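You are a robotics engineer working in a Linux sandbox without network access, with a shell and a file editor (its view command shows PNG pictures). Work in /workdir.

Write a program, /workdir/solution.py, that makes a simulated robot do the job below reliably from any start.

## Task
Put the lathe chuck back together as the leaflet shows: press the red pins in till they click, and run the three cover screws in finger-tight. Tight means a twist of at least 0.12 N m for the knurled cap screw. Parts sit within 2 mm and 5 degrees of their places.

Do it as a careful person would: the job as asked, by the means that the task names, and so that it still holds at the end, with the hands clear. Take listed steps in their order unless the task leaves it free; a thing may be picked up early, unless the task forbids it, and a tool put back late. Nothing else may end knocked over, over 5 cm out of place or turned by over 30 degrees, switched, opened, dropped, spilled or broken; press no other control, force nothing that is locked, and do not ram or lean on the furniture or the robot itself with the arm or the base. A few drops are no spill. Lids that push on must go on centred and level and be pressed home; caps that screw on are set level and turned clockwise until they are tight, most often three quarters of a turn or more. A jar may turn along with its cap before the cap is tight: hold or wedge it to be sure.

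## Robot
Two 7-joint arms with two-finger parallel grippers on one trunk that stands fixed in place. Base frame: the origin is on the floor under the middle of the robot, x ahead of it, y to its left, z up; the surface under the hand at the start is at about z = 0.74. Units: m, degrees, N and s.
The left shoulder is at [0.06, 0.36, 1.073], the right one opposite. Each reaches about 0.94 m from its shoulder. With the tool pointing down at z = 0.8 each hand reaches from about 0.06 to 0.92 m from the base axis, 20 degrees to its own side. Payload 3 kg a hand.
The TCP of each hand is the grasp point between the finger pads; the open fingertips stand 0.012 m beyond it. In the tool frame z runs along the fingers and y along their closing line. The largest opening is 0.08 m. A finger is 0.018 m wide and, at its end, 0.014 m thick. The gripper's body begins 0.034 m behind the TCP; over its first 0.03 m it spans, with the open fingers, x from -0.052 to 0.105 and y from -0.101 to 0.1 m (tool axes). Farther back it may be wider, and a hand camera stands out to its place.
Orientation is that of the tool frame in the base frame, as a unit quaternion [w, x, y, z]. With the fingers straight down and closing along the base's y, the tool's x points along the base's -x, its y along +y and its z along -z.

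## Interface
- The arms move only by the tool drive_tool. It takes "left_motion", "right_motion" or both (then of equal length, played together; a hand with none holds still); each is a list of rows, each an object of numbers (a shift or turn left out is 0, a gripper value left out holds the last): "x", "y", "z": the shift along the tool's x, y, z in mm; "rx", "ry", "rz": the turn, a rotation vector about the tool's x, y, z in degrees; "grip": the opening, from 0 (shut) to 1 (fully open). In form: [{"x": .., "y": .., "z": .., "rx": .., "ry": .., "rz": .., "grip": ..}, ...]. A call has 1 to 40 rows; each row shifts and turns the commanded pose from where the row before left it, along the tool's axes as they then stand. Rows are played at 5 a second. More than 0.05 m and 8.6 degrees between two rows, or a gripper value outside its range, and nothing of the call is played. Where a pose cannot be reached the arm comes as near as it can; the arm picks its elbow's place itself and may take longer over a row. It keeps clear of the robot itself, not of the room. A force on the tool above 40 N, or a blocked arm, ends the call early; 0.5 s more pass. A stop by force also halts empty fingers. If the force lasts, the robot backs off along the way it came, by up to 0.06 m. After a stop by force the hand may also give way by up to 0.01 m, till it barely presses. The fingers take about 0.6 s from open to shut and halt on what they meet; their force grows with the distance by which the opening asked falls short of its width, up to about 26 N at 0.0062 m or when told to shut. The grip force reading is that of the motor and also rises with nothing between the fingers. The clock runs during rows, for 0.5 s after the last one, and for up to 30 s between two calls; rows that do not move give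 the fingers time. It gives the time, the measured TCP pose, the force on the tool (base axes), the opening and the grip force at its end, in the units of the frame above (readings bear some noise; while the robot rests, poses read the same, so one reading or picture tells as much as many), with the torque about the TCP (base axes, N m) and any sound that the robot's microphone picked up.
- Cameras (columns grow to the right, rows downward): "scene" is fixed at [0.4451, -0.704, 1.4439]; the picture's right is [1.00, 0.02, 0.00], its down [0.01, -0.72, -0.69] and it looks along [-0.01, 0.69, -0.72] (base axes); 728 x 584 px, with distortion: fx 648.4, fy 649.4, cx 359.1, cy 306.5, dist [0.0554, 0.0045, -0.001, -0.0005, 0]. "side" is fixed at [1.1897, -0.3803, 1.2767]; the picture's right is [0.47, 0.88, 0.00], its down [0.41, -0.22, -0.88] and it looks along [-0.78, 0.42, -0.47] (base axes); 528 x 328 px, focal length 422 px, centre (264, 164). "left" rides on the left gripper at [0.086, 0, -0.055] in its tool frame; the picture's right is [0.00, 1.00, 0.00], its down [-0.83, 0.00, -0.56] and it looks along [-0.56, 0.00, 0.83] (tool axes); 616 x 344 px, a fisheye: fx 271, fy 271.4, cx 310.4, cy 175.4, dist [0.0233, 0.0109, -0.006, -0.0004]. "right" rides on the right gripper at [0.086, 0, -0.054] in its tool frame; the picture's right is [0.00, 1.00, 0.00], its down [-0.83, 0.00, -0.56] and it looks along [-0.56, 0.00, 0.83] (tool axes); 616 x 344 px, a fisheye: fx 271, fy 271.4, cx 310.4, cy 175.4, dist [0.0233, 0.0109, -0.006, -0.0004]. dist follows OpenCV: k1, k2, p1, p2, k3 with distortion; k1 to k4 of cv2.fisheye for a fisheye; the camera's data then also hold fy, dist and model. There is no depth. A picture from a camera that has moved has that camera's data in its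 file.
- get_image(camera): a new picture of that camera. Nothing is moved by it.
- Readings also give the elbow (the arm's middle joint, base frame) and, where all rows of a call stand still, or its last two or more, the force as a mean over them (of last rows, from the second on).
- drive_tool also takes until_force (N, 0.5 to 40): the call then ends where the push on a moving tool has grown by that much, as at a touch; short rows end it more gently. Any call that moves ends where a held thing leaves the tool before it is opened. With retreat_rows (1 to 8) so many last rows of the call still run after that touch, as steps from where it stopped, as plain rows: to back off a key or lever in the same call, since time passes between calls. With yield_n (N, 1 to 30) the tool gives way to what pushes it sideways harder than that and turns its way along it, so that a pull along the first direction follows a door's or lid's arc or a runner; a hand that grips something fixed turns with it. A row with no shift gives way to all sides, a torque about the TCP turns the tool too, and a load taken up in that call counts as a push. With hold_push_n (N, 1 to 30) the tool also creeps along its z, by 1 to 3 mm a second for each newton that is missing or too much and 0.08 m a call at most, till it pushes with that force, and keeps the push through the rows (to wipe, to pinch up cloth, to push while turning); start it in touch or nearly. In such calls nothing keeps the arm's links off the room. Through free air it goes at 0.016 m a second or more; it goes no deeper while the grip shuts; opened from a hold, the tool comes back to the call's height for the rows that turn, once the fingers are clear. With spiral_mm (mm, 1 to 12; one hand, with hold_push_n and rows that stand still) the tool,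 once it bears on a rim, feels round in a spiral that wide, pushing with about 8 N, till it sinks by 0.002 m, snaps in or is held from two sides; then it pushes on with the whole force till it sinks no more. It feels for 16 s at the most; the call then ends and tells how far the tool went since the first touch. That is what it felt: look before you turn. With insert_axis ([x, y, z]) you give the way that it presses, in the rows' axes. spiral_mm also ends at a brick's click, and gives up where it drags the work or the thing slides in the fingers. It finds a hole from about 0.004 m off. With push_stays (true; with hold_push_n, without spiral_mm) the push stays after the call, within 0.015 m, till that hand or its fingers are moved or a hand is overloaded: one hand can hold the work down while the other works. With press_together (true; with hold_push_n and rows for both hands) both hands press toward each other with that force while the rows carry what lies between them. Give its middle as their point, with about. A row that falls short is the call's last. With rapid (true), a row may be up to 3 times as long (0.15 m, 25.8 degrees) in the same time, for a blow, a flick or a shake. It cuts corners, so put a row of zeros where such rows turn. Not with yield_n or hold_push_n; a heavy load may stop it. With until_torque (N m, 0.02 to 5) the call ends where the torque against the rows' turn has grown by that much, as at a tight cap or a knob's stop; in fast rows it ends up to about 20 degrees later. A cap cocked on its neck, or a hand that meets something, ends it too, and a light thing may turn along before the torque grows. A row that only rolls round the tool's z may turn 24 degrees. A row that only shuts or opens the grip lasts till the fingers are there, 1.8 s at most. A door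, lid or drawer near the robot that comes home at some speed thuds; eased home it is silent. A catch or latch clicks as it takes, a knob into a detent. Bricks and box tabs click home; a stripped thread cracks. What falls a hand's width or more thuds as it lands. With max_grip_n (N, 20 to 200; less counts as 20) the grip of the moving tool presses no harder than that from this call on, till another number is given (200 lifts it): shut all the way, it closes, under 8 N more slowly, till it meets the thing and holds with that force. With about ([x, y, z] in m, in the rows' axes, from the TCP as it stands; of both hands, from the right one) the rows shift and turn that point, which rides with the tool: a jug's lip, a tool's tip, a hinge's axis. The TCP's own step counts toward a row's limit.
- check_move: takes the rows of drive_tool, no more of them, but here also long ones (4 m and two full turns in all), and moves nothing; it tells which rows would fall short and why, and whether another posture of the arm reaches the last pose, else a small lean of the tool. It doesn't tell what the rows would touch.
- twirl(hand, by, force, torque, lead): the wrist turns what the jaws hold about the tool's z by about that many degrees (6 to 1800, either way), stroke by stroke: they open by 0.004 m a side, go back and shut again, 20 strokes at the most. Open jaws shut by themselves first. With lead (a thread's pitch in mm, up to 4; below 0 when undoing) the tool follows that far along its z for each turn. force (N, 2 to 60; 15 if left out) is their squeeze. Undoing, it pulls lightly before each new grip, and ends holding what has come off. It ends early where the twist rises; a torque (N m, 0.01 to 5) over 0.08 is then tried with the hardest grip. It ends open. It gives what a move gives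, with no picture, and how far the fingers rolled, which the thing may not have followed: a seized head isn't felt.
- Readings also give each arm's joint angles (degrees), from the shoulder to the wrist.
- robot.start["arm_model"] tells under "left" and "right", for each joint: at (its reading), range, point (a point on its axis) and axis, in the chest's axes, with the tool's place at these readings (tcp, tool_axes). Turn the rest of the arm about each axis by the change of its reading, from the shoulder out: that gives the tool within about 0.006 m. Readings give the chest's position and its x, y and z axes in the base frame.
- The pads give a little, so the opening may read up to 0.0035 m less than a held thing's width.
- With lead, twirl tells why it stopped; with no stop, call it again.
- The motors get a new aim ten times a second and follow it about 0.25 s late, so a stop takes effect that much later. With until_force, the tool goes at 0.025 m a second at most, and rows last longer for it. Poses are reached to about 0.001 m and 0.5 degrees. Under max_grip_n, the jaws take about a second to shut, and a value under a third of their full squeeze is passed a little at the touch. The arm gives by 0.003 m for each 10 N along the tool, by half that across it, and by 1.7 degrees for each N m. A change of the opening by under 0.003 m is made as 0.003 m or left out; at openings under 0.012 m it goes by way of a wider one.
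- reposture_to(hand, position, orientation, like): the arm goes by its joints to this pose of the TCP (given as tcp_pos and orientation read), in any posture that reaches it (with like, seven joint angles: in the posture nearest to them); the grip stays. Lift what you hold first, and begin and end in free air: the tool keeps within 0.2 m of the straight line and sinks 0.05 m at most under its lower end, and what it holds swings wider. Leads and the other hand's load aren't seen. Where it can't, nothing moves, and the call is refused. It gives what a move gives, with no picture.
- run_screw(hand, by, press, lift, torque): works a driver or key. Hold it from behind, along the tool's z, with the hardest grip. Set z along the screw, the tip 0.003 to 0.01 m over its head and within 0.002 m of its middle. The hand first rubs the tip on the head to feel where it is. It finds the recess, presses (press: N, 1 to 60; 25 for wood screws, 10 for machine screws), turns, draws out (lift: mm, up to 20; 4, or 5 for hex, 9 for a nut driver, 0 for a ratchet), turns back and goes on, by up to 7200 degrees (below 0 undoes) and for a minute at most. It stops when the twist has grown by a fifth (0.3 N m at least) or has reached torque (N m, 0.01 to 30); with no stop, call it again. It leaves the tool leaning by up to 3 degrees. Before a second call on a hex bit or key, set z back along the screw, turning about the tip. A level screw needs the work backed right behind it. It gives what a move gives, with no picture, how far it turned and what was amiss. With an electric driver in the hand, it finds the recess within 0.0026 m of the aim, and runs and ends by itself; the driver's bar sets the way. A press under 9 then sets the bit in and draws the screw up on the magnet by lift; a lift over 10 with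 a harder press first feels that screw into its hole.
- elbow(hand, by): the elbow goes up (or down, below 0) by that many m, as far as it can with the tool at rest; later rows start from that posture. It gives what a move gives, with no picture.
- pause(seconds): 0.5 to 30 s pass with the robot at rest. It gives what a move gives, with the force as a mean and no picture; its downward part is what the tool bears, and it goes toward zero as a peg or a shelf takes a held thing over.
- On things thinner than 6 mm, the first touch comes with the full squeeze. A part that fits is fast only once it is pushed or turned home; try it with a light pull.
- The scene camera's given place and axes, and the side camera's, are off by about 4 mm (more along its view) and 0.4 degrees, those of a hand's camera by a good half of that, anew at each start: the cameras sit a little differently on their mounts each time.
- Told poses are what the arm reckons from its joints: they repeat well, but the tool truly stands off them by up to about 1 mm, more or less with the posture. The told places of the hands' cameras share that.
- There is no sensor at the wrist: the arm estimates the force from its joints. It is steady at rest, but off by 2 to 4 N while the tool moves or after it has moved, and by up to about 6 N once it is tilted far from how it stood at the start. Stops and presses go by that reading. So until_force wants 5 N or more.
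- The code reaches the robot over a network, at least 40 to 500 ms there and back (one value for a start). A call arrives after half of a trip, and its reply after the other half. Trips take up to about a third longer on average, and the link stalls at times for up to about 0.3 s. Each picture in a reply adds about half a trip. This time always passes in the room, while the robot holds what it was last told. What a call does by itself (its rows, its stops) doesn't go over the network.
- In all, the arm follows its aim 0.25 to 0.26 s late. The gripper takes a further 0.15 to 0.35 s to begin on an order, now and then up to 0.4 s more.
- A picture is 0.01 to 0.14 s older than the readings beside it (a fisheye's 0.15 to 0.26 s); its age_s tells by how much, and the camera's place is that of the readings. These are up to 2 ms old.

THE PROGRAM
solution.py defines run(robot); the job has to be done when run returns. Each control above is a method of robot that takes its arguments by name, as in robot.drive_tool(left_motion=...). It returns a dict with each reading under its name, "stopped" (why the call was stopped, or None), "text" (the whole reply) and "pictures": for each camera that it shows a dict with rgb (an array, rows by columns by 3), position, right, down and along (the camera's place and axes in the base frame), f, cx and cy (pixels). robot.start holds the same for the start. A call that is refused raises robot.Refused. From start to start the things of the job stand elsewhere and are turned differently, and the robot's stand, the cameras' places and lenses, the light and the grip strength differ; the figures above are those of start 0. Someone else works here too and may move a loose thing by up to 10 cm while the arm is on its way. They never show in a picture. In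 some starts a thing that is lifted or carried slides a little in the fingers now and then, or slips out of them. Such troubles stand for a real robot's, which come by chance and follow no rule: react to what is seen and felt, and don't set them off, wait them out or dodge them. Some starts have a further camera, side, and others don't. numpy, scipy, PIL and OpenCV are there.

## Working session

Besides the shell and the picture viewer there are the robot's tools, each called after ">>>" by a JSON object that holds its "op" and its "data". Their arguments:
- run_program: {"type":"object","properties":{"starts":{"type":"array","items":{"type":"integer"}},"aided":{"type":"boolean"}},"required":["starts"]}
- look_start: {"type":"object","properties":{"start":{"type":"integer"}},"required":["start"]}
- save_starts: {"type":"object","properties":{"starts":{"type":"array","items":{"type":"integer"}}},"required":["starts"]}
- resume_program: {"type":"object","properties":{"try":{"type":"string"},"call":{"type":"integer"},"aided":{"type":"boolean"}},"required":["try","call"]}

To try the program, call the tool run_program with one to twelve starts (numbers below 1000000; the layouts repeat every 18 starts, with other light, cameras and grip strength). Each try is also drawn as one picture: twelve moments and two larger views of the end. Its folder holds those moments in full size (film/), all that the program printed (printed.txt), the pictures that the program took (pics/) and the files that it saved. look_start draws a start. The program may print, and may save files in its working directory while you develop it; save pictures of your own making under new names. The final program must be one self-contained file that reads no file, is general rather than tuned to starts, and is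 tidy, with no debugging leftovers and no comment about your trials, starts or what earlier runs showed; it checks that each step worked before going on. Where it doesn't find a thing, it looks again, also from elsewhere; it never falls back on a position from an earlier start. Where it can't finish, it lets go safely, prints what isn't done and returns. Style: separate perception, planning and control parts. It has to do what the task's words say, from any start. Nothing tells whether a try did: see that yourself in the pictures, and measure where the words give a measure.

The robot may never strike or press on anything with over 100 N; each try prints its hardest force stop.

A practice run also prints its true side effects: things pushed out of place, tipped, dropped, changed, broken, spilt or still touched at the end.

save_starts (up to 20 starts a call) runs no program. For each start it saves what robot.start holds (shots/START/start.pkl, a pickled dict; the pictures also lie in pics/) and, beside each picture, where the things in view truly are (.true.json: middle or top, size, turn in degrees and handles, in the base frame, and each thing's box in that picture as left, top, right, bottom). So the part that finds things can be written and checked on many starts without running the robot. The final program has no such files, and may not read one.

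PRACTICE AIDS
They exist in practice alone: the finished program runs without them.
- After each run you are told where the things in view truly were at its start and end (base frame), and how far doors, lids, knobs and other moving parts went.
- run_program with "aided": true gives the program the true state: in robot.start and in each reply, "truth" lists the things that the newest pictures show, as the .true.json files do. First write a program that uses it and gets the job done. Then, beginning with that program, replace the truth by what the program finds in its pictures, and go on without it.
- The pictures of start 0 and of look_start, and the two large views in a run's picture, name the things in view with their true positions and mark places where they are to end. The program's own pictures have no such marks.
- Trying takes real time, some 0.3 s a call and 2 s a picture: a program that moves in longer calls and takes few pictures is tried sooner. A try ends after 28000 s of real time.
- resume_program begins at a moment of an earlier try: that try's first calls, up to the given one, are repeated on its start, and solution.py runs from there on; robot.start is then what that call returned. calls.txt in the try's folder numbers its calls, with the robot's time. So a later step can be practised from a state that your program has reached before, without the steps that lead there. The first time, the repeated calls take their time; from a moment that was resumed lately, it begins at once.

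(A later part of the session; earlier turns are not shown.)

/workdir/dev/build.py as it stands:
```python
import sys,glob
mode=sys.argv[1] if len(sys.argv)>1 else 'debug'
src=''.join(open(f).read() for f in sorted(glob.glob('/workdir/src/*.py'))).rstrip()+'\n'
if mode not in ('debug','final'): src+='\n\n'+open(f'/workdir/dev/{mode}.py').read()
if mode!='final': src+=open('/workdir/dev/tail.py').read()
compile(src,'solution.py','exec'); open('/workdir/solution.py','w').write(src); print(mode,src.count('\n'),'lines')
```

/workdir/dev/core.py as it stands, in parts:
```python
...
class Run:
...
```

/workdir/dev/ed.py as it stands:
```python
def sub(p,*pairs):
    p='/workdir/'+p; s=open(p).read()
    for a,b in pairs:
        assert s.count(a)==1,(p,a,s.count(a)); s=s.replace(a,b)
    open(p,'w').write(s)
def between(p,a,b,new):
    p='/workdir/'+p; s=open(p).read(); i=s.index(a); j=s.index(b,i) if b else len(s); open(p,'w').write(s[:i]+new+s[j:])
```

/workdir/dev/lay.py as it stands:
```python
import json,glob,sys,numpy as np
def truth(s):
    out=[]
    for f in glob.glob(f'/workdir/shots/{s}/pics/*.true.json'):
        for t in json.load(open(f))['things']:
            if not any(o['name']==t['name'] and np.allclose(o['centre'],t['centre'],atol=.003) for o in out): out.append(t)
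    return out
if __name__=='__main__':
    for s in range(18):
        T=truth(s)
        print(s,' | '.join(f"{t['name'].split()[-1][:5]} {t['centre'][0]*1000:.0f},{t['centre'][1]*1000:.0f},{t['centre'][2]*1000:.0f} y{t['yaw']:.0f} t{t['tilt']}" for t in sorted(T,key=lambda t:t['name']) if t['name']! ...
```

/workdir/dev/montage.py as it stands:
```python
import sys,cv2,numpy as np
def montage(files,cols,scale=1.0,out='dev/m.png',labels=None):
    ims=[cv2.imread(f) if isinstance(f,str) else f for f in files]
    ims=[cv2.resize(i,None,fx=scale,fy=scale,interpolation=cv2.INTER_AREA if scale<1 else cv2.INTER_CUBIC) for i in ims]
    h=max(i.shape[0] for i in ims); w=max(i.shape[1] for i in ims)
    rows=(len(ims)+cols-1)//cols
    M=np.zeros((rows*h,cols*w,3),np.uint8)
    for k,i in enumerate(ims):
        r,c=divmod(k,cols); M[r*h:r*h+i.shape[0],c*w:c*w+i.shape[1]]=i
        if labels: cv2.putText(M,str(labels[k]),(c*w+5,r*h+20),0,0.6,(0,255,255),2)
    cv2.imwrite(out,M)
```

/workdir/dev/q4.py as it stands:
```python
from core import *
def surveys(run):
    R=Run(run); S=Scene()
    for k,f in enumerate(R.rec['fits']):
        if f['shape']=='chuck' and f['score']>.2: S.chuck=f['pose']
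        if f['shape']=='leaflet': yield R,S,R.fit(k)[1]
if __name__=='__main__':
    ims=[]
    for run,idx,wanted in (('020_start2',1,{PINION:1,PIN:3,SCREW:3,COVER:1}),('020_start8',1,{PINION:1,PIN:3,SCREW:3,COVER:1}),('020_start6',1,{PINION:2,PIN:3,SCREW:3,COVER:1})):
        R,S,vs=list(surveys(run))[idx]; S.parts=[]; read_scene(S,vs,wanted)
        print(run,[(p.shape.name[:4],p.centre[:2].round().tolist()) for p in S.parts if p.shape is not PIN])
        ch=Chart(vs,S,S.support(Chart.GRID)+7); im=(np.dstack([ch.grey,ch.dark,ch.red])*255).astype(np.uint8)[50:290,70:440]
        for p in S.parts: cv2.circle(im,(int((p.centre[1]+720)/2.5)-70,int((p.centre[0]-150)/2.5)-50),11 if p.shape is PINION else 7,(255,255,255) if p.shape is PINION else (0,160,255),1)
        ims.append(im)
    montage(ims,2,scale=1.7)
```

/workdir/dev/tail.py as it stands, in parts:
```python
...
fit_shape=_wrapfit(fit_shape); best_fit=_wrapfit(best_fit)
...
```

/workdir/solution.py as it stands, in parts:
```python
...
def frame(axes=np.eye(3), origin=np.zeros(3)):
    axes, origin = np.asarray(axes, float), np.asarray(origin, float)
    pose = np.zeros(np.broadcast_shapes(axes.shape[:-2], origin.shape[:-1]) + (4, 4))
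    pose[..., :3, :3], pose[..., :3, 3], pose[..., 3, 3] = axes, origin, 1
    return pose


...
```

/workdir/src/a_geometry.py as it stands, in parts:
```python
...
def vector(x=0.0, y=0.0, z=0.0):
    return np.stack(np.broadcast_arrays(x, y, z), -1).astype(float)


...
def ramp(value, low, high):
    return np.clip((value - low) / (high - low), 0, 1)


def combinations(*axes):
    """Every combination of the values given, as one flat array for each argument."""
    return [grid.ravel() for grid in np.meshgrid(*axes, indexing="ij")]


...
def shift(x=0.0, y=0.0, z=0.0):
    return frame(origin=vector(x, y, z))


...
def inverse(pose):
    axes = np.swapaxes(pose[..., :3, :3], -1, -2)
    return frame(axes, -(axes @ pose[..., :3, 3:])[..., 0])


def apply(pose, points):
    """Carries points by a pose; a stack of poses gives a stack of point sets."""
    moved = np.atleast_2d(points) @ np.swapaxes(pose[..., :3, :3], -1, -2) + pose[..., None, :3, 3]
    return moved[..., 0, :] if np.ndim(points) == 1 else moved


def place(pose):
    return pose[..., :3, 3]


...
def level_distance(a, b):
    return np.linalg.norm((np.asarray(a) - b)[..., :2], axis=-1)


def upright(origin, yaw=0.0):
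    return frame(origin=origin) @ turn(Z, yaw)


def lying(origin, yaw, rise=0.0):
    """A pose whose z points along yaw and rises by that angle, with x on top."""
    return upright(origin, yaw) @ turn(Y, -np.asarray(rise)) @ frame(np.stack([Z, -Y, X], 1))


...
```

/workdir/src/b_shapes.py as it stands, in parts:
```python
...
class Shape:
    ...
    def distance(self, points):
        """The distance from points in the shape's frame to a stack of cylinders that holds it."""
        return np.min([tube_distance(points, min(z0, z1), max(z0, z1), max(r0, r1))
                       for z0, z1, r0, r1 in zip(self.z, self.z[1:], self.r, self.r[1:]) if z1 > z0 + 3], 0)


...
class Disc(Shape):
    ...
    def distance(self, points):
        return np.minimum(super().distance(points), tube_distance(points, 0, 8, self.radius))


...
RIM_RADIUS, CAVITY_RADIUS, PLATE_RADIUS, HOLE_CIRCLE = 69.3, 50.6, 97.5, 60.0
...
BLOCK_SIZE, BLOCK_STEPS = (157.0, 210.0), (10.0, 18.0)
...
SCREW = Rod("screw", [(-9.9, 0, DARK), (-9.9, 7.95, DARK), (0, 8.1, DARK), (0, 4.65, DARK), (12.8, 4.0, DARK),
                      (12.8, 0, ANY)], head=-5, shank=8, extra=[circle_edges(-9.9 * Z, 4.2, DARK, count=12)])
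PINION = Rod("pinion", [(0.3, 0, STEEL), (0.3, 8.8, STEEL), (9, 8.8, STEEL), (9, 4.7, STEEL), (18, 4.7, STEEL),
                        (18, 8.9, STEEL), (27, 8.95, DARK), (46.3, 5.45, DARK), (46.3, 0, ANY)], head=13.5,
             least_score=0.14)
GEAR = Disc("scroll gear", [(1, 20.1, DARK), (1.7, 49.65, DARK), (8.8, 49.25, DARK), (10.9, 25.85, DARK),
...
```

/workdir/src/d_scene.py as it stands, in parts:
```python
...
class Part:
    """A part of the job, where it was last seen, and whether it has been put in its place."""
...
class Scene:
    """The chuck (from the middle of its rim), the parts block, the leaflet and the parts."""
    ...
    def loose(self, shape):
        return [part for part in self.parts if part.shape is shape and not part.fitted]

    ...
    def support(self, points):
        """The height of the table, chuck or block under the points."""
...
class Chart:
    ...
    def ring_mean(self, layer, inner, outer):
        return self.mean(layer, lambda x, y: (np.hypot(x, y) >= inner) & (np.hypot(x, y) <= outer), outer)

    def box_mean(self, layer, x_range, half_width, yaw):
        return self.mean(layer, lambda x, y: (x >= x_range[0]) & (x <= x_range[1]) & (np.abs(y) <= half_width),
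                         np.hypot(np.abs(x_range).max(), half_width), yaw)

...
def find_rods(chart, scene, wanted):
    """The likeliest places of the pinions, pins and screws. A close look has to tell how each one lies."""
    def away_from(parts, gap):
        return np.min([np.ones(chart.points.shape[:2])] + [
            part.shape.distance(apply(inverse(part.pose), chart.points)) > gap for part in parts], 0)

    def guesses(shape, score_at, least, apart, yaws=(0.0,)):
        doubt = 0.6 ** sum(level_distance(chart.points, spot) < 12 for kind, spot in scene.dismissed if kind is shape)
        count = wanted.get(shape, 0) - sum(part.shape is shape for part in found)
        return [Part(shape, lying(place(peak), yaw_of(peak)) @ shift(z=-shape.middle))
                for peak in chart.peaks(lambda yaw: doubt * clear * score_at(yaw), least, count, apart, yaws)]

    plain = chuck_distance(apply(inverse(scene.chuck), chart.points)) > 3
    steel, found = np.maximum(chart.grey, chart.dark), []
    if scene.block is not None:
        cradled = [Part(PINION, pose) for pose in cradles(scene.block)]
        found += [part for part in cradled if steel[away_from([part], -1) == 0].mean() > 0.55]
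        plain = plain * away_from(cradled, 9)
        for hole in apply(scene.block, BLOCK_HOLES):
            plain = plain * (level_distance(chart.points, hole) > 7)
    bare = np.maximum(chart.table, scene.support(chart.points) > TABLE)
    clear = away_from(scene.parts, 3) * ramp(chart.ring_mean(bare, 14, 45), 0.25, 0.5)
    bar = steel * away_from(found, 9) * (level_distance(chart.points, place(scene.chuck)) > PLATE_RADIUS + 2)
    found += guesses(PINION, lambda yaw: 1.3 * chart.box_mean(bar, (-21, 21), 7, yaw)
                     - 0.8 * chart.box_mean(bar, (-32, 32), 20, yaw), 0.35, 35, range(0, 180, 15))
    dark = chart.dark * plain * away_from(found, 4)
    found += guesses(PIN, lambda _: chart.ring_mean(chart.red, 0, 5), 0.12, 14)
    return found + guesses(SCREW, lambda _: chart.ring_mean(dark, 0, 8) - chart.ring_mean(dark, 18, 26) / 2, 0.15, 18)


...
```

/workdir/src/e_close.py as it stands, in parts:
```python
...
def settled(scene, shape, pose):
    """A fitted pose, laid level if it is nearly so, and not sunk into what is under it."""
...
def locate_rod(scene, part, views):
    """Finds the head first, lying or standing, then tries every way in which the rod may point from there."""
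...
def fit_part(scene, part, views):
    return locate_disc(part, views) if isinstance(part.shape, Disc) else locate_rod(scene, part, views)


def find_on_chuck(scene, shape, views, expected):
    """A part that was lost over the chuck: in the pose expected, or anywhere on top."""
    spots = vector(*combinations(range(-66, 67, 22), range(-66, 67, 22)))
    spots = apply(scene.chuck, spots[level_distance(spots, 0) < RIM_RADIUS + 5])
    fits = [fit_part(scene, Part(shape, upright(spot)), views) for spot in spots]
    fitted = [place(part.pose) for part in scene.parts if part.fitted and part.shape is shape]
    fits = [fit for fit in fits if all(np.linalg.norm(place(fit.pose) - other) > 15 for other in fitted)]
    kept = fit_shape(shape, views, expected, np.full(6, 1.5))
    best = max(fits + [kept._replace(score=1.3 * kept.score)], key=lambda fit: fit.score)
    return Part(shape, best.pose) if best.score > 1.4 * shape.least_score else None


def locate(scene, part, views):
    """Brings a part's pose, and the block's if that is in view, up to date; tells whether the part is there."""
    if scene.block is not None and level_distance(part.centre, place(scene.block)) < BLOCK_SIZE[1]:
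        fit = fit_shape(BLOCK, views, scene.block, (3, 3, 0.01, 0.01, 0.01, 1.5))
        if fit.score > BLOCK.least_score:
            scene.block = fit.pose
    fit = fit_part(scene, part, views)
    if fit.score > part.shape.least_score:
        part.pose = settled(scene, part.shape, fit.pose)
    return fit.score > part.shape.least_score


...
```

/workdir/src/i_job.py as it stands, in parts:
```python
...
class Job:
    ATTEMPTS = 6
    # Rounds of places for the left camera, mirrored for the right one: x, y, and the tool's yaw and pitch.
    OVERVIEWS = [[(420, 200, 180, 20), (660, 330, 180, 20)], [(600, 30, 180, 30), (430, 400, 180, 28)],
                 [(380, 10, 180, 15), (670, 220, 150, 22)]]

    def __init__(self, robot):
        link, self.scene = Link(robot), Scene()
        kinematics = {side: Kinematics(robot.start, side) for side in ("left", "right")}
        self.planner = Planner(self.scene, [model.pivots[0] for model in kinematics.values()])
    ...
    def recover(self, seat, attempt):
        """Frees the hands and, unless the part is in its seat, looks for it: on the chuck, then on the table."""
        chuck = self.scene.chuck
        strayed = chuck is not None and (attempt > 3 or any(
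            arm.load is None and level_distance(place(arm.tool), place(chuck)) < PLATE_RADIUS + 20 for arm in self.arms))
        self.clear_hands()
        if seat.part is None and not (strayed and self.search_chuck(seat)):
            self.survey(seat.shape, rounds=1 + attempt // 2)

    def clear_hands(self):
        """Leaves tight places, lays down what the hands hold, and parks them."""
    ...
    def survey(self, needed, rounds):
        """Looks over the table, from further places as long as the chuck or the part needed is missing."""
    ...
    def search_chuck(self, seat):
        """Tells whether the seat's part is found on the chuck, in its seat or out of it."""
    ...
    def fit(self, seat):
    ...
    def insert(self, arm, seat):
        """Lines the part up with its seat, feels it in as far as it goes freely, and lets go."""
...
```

View /workdir/dev/m.png

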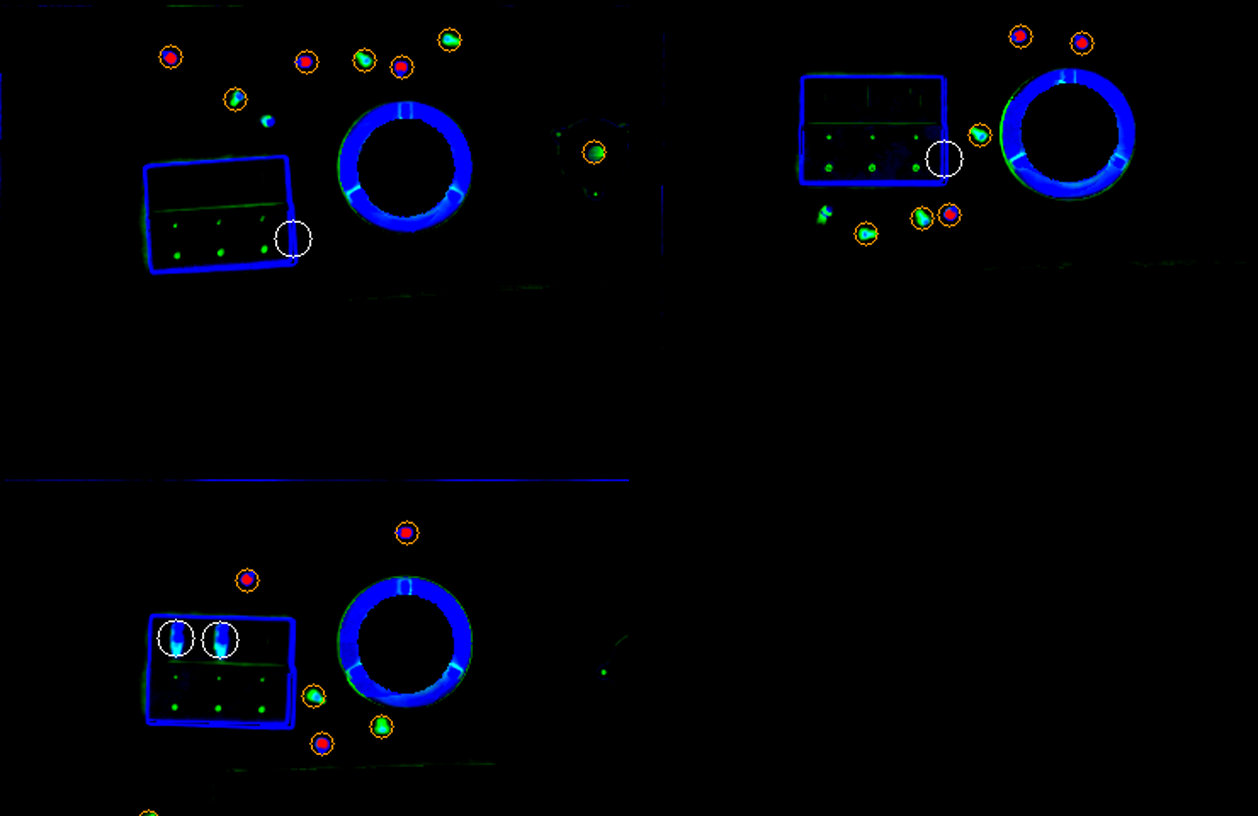

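```bash
cd /workdir && python - <<'E'
import sys; sys.path.insert(0,'/workdir/dev')
from ed import *
between('src/e_close.py','def find_on_chuck','def locate(scene','''def find_on_chuck(scene, shape, views, expected):
    """A part that was lost over the chuck: in the pose expected, or anywhere on top."""
    def new(fit):
        return all(np.linalg.norm(place(fit.pose) - place(part.pose)) > 15 for part in scene.parts if part.shape is shape)

    x, y, yaw = combinations(range(-105, 106, 7), range(-105, 106, 7), (0, 120, 240))
    spots, yaw = apply(scene.chuck, vector(x, y)), yaw + 7 * x + 3 * y
    if isinstance(shape, Disc):
        guesses = upright(spots, yaw)[np.hypot(x, y) < RIM_RADIUS]
    else:
        spots[:, 2] = scene.support(spots) + shape.radius
        guesses = (lying(spots, yaw) @ shift(z=-shape.head))[np.hypot(x, y) < PLATE_RADIUS + 8]
    rough = [fit_shape(shape, views, guess, (4, 4, 4, 15, 15, 5), (6, 3, 1.5), shift(z=shape.head)) for guess in guesses]
    likely = sorted(filter(new, rough), key=lambda fit: -fit.evidence)[:6]
    kept = fit_shape(shape, views, expected, np.full(6, 1.5))
    fits = [kept._replace(score=1.3 * kept.score)] + [fit_part(scene, Part(shape, fit.pose), views) for fit in likely]
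    best = max(filter(new, fits), key=lambda fit: fit.score, default=None)
    return Part(shape, best.pose) if best and best.score > 1.3 * shape.least_score else None


''')
sub('src/b_shapes.py',('least_score=0.14','least_score=0.17'))
sub('src/d_scene.py',
('''        plain = plain * away_from(cradled, 9)
''','''        plain = plain * away_from(cradled, 9)
        off_outline = np.abs((np.abs(apply(inverse(scene.block), chart.points)[..., :2]) - np.array(BLOCK_SIZE) / 2).max(-1))
        steel = np.where(off_outline < 9, chart.dark, steel)
'''),
('''    found += guesses(PINION, lambda yaw: 1.3 * chart.box_mean(bar, (-21, 21), 7, yaw)
                     - 0.8 * chart.box_mean(bar, (-32, 32), 20, yaw), 0.35, 35, range(0, 180, 15))
''','''    standing = 0.3 * ramp(chart.ring_mean(bar * plain * (1 - chart.red), 0, 8), 0.2, 0.7)
    found += guesses(PINION, lambda yaw: np.maximum(
        1.3 * chart.box_mean(bar, (-21, 21), 7, yaw) - 0.8 * chart.box_mean(bar, (-32, 32), 20, yaw), standing),
        0.15, 35, range(0, 180, 15))
'''))
sub('src/i_job.py',('ATTEMPTS = 6','ATTEMPTS = 9'),
('''        """Frees the hands and, unless the part is in its seat, looks for it: on the chuck, then on the table."""
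        chuck = self.scene.chuck
        strayed = chuck is not None and (attempt > 3 or any(
            arm.load is None and level_distance(place(arm.tool), place(chuck)) < PLATE_RADIUS + 20 for arm in self.arms))
        self.clear_hands()
        if seat.part is None and not (strayed and self.search_chuck(seat)):
            self.survey(seat.shape, rounds=1 + attempt // 2)
''','''        """Frees the hands and, if the part is lost, looks for it: on the chuck if it may be there, then on the table."""
        lost = seat.part is None and not any(arm.load for arm in self.arms)
        strayed = self.scene.chuck is not None and (attempt % 4 == 0 or any(
            level_distance(place(arm.tool), place(self.scene.chuck)) < PLATE_RADIUS + 20 for arm in self.arms))
        self.clear_hands()
        if lost and strayed and self.search_chuck(seat):
            return
        if seat.part is None and (lost or not self.scene.loose(seat.shape)):
            self.survey(seat.shape, rounds=1 + attempt // 3)
'''))
E
sed -i 's/for run,idx,wanted in (/for run,idx,wanted in ((\x27020_start11\x27,-1,{PINION:1,SCREW:1}),/' dev/q4.py; python dev/q4.py; cat dev/p2.py | head -40
```

```text
020_start11 [('pini', [408.0, -70.0]), ('scre', [608.0, -210.0])]
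020_start2 [('cove', [499.0, 328.0]), ('pini', [358.0, -15.0]), ('scre', [332.0, 115.0]), ('scre', [420.0, -200.0]), ('scre', [450.0, -155.0])]
020_start8 [('cove', [404.0, 477.0]), ('pini', [468.0, -35.0]), ('scre', [595.0, -115.0]), ('scre', [618.0, -198.0]), ('scre', [590.0, -260.0])]
020_start6 [('cove', [656.0, 401.0]), ('pini', [614.0, -286.0]), ('pini', [617.0, -221.0]), ('scre', [742.0, 15.0]), ('scre', [882.0, -328.0]), ('scre', [698.0, -85.0])]
from mock import *
def travel(a,goal):
    st=J.planner.route(a,goal,[]); put(a,goal,a.opening); N.append(sum(j is not None for _,j in st))
for s in map(int,sys.argv[1:]):
    J=job(s,int(os.environ.get('SEED',0))); P=J.planner; sc=J.scene; out=[]; t00=time.time()
    for seat in J.seats:
        t0=time.time(); N=[]; msg=''; part=sc.easiest(seat.shape)
        try:
            for a in J.arms: a.load=None; put(a,downward(vector(400,470*a.sign,1050),180))
            arm=J.left if part.centre[1]>(150 if seat.shape in (PIN,SCREW) else 0) else J.right
            for k in range(4):
                V=[]
                for _ in range(2):
                    put(arm,arm.tool,80); t=P.viewpoint(arm,part.centre,V,(190,240) if isinstance(part.shape,Disc) else (140,180,230),[part]); travel(arm,t); V.append(namedtuple('V','pose')(t@arm.mount))
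                g=plan_grasp(P,[arm,arm.other],part,seat)
                if g.arm is not arm: msg+='!'; travel(arm,downward(vector(400,470*arm.sign,1050),180)); arm=g.arm
                put(arm,arm.tool,g.opening); travel(arm,raised(g.tool,HOVER)); put(arm,raised(g.tool,HOVER),g.width or 18); arm.load=part.shape,inverse(g.tool)@part.pose; sc.parts.remove(part)
                msg+=arm.side[0]+("" if g.width else "?")+('' if abs(angle_between(axis_of(g.tool),-Z))<1 else '%d'%angle_between(axis_of(g.tool),-Z))
                if g.direct: break
                t=plan_set_down(P,arm); travel(arm,raised(t,HOVER)); part=Part(part.shape,t@arm.load[1]); msg+='v%d'%(90-angle_between(axis_of(part.pose),Z)); part.pose=lying(vector(*apply(part.pose,part.shape.head*Z)[:2],TABLE+part.shape.radius),yaw_of(part.pose,2))@shift(z=-part.shape.head) if isinstance(part.shape,Rod) else part.pose; arm.load=None; sc.parts.append(part)
            else: raise Setback('never direct')
            if seat.shape in (PIN,SCREW):
                offer,take=plan_meeting(P,arm,place(seat.pose(sc.chuck))); travel(arm,offer); tk=arm.other; put(tk,tk.tool,24); T=offer@arm.load[1]@take; travel(tk,T@shift(z=-70)); put(tk,T,15)
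                tk.load=seat.shape,shift(z=HEAD_GRIP); arm.load=None; put(arm,offer@shift(z=-50),22); travel(arm,downward(vector(400,470*arm.sign,1050),180)); arm=tk
            if seat.shape is SCREW:
                yaw,stroke=plan_stroke(P,arm,seat); roll=yaw_of(seat.pose(arm.chuck))-yaw; msg+='s%d'%stroke
            else:
                c=placing_costs(P,arm,seat,arm.load[1][None])[0]
                if not np.isfinite(c).any(): raise Setback('no placing')
                roll=seat.rolls[c.argmin()]
            T=seat.pose(arm.chuck,seat.entry+5)@turn(Z,roll)@inverse(arm.load[1]); travel(arm,T)
            if seat.shape is SCREW and abs(wrap(yaw_of(T)-yaw))>1: msg+='YAW%d'%wrap(yaw_of(T)-yaw)
            put(arm,raised(T,25),seat.release_opening); arm.load=None; sc.parts.append(Part(seat.shape,seat.pose(sc.chuck),True)); travel(arm,downward(vector(400,470*arm.sign,1050),180))
        except Setback as e:
            msg+=' [%s %s at %s]'%(seat.angle,e,np.round(part.centre))
            if part in sc.parts: sc.parts.remove(part)
        out.append(msg+('*' if N and max(N)>1 else ''))
    print(s,' '.join(out),'t%.0f'%(time.time()-t00),flush=True)
```

```bash
cd /workdir/dev && (python p2.py 0 1 2 3 4 5 6 7 8 > /tmp/a.txt 2>&1 & python p2.py 9 10 11 12 13 14 15 16 17 > /tmp/b.txt 2>&1; wait); cat /tmp/a.txt /tmp/b.txt | cut -c1-250; cat > q5.py <<'E'
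from core import *
for run in ('020_start17','020_start11'):
    R=Run(run); S=Scene()
    for k,f in enumerate(R.rec['fits']):
        if f['shape']=='chuck' and f['score']>.2: S.chuck=f['pose']
        if f['shape']=='block': S.block=f['pose']
        if f['fn']=='best_fit' and len(f['views'])==2 and f['shape']=='screw' and len(f['guess'])>100:
            sh,vs,_=R.fit(k); fit=locate_rod(S,Part(PINION,lying(place(f['pose']),0)@shift(z=-PINION.middle)),vs); print('%.2f(%.0f)'%(fit.score,fit.evidence),end=' ')
E
python q5.py
```

```text
Still running in the background as job /tmp/bash_jobs.1000/cb954315fdad (pid 5338).
```

```bash
cat /tmp/bash_jobs.1000/cb954315fdad/stdout /tmp/bash_jobs.1000/cb954315fdad/stderr | cut -c1-250
```

```text
0 l l15 r r r rv0r r r l lv0ls240 !ls240 rs240 t53
1 l l r r r r?v0r r r l !l18v0ls240 rs240 rs240 t49
2 l l r r r r?v0r r r12v0r l rs240 rs240 rs240 t52
3 l l r r r r?v0r r !l l r?12v0rs240 rs240 rs240 t63
4 l r r r r r r r l rs240 r?v0rs240 rs240 t47
5 l l r r r r r?6v0r r l r22v0rs240 r25v0rv0rs240 rv0rs240 t79
6 l l r r r r?v0r r?11v0r !l l !l12v0ls240 rs240 r?11v0rs240 t56
7 l l r r r r22v0r !l?v0l r6v0r l15 r?v0rs240 rv0rs240 rs240 t70
8 l l30 r r r !l r r l r11v0rs240 rs240 rs240 t48
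9 l l r r r !l?12v0l r?v0r r l rv4rs240 r34v24rs240 rs240 t71
10 l l r r r r12v0r r r l r?v0rs240 rv0rs240 rs240 t63
11 l l r r r r !l rv0r l rv0rs240 rs240 rv0rs240 t64
12 l l r r r r?v0r r rv0r l r?v0rs240 rs240 rs240 t60
13 l r r r r r?45v0r r?11v0r r l rv0rs240 r?v0rs240 r?v0rs240 t70
14 l l !l r r r?v0r r?v0r rv0r l rv0rs240 rv0rs240 r?11v0rs240 t67
15 l l r r7 r r r?v0r r l r?v0rs240 rv0rs240 rv0rs240 t62
16 l l r r r r?18v0r !l r?45v0r l rv0rs240 r?18v0rs240 rs240 t76
17 l l r7 r r !l r25v0r r l rv0rs240 rv0rs240 rv0rs240 t54
0.15(13) 0.18(17) 0.16(14) 0.16(14) 0.18(19) 0.21(23) 0.17(17) 0.17(16) 0.17(16) 0.18(14) 0.18(19) 0.16(13) 
```

```bash
cd /workdir && python - <<'E'
import sys; sys.path.insert(0,'/workdir/dev')
from ed import *
sub('src/e_close.py',('''    if fit.score > part.shape.least_score:
        part.pose = settled(scene, part.shape, fit.pose)
    return fit.score > part.shape.least_score
''','''    if fit.score < part.shape.least_score or (part.shape is PINION and is_screw(scene, fit, views)):
        return False
    part.pose = settled(scene, part.shape, fit.pose)
    return True
'''),('''def locate(scene, part, views):''','''def is_screw(scene, fit, views):
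    """Whether what has been fitted as a pinion is better explained by a screw in the same place."""
    rival = locate_rod(scene, Part(SCREW, fit.pose @ shift(z=PINION.middle)), views)
    return rival.evidence > 1.3 * fit.evidence and PINION.distance(apply(inverse(fit.pose), place(rival.pose))[None]) < 3


def locate(scene, part, views):'''))
E
cat > dev/q6.py <<'E'
from core import *
for run in ('020_start17','020_start2','020_start6'):
    R=Run(run); S=Scene()
    for k,f in enumerate(R.rec['fits']):
        if f['shape']=='chuck' and f['score']>.2: S.chuck=f['pose']
        if f['shape']=='block': S.block=f['pose']
        if f['fn']=='best_fit' and len(f['views'])==2 and f['shape'] in('screw','pinion') and len(f['guess'])>100 and f['score']>.18:
            sh,vs,_=R.fit(k); fit=locate_rod(S,Part(PINION,lying(apply(f['pose'],sh.middle*Z),0)@shift(z=-PINION.middle)),vs)
            rival = locate_rod(S, Part(SCREW, fit.pose @ shift(z=PINION.middle)), vs)
            print(sh.name[:3],'%.2f(%.0f/%.0f)'%(fit.score,fit.evidence,rival.evidence),bool(is_screw(S,fit,vs)),end='  ')
E
python dev/q6.py; python dev/build.py debug
```

```text
pin 0.30(48/24) False  pin 0.36(60/28) False  pin 0.36(62/30) False  pin 0.33(53/26) False  scr 0.16(13/19) True  scr 0.18(17/19) False  scr 0.16(13/46) True  scr 0.16(14/51) True  scr 0.19(20/19) False  pin 0.30(48/22) False  pin 0.30(47/27) False  pin 0.27(42/21) False  pin 0.26(38/19) False  pin 0.28(44/26) False  pin 0.30(47/23) False  pin 0.32(52/20) False  debug 1919 lines
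```

```bash
cd /workdir && python - <<'E'
import sys; sys.path.insert(0,'/workdir/dev')
from ed import *
between('src/e_close.py','def is_screw','def locate(scene','''def is_screw(scene, part, fit, views):
    """Whether what has been fitted as a pinion is better explained by a screw in the same place."""
    rival = locate_rod(scene, Part(SCREW, frame(origin=part.centre)), views)
    return rival.evidence > 1.3 * fit.evidence and level_distance(place(rival.pose), part.centre) < 15


''')
sub('src/e_close.py',('is_screw(scene, fit, views))','is_screw(scene, part, fit, views))'))
E
python dev/build.py debug && python -c "import ast;ast.parse(open('solution.py').read())" && ls runs | tail -2
```

```text
debug 1919 lines
020_start8
020_start9
```

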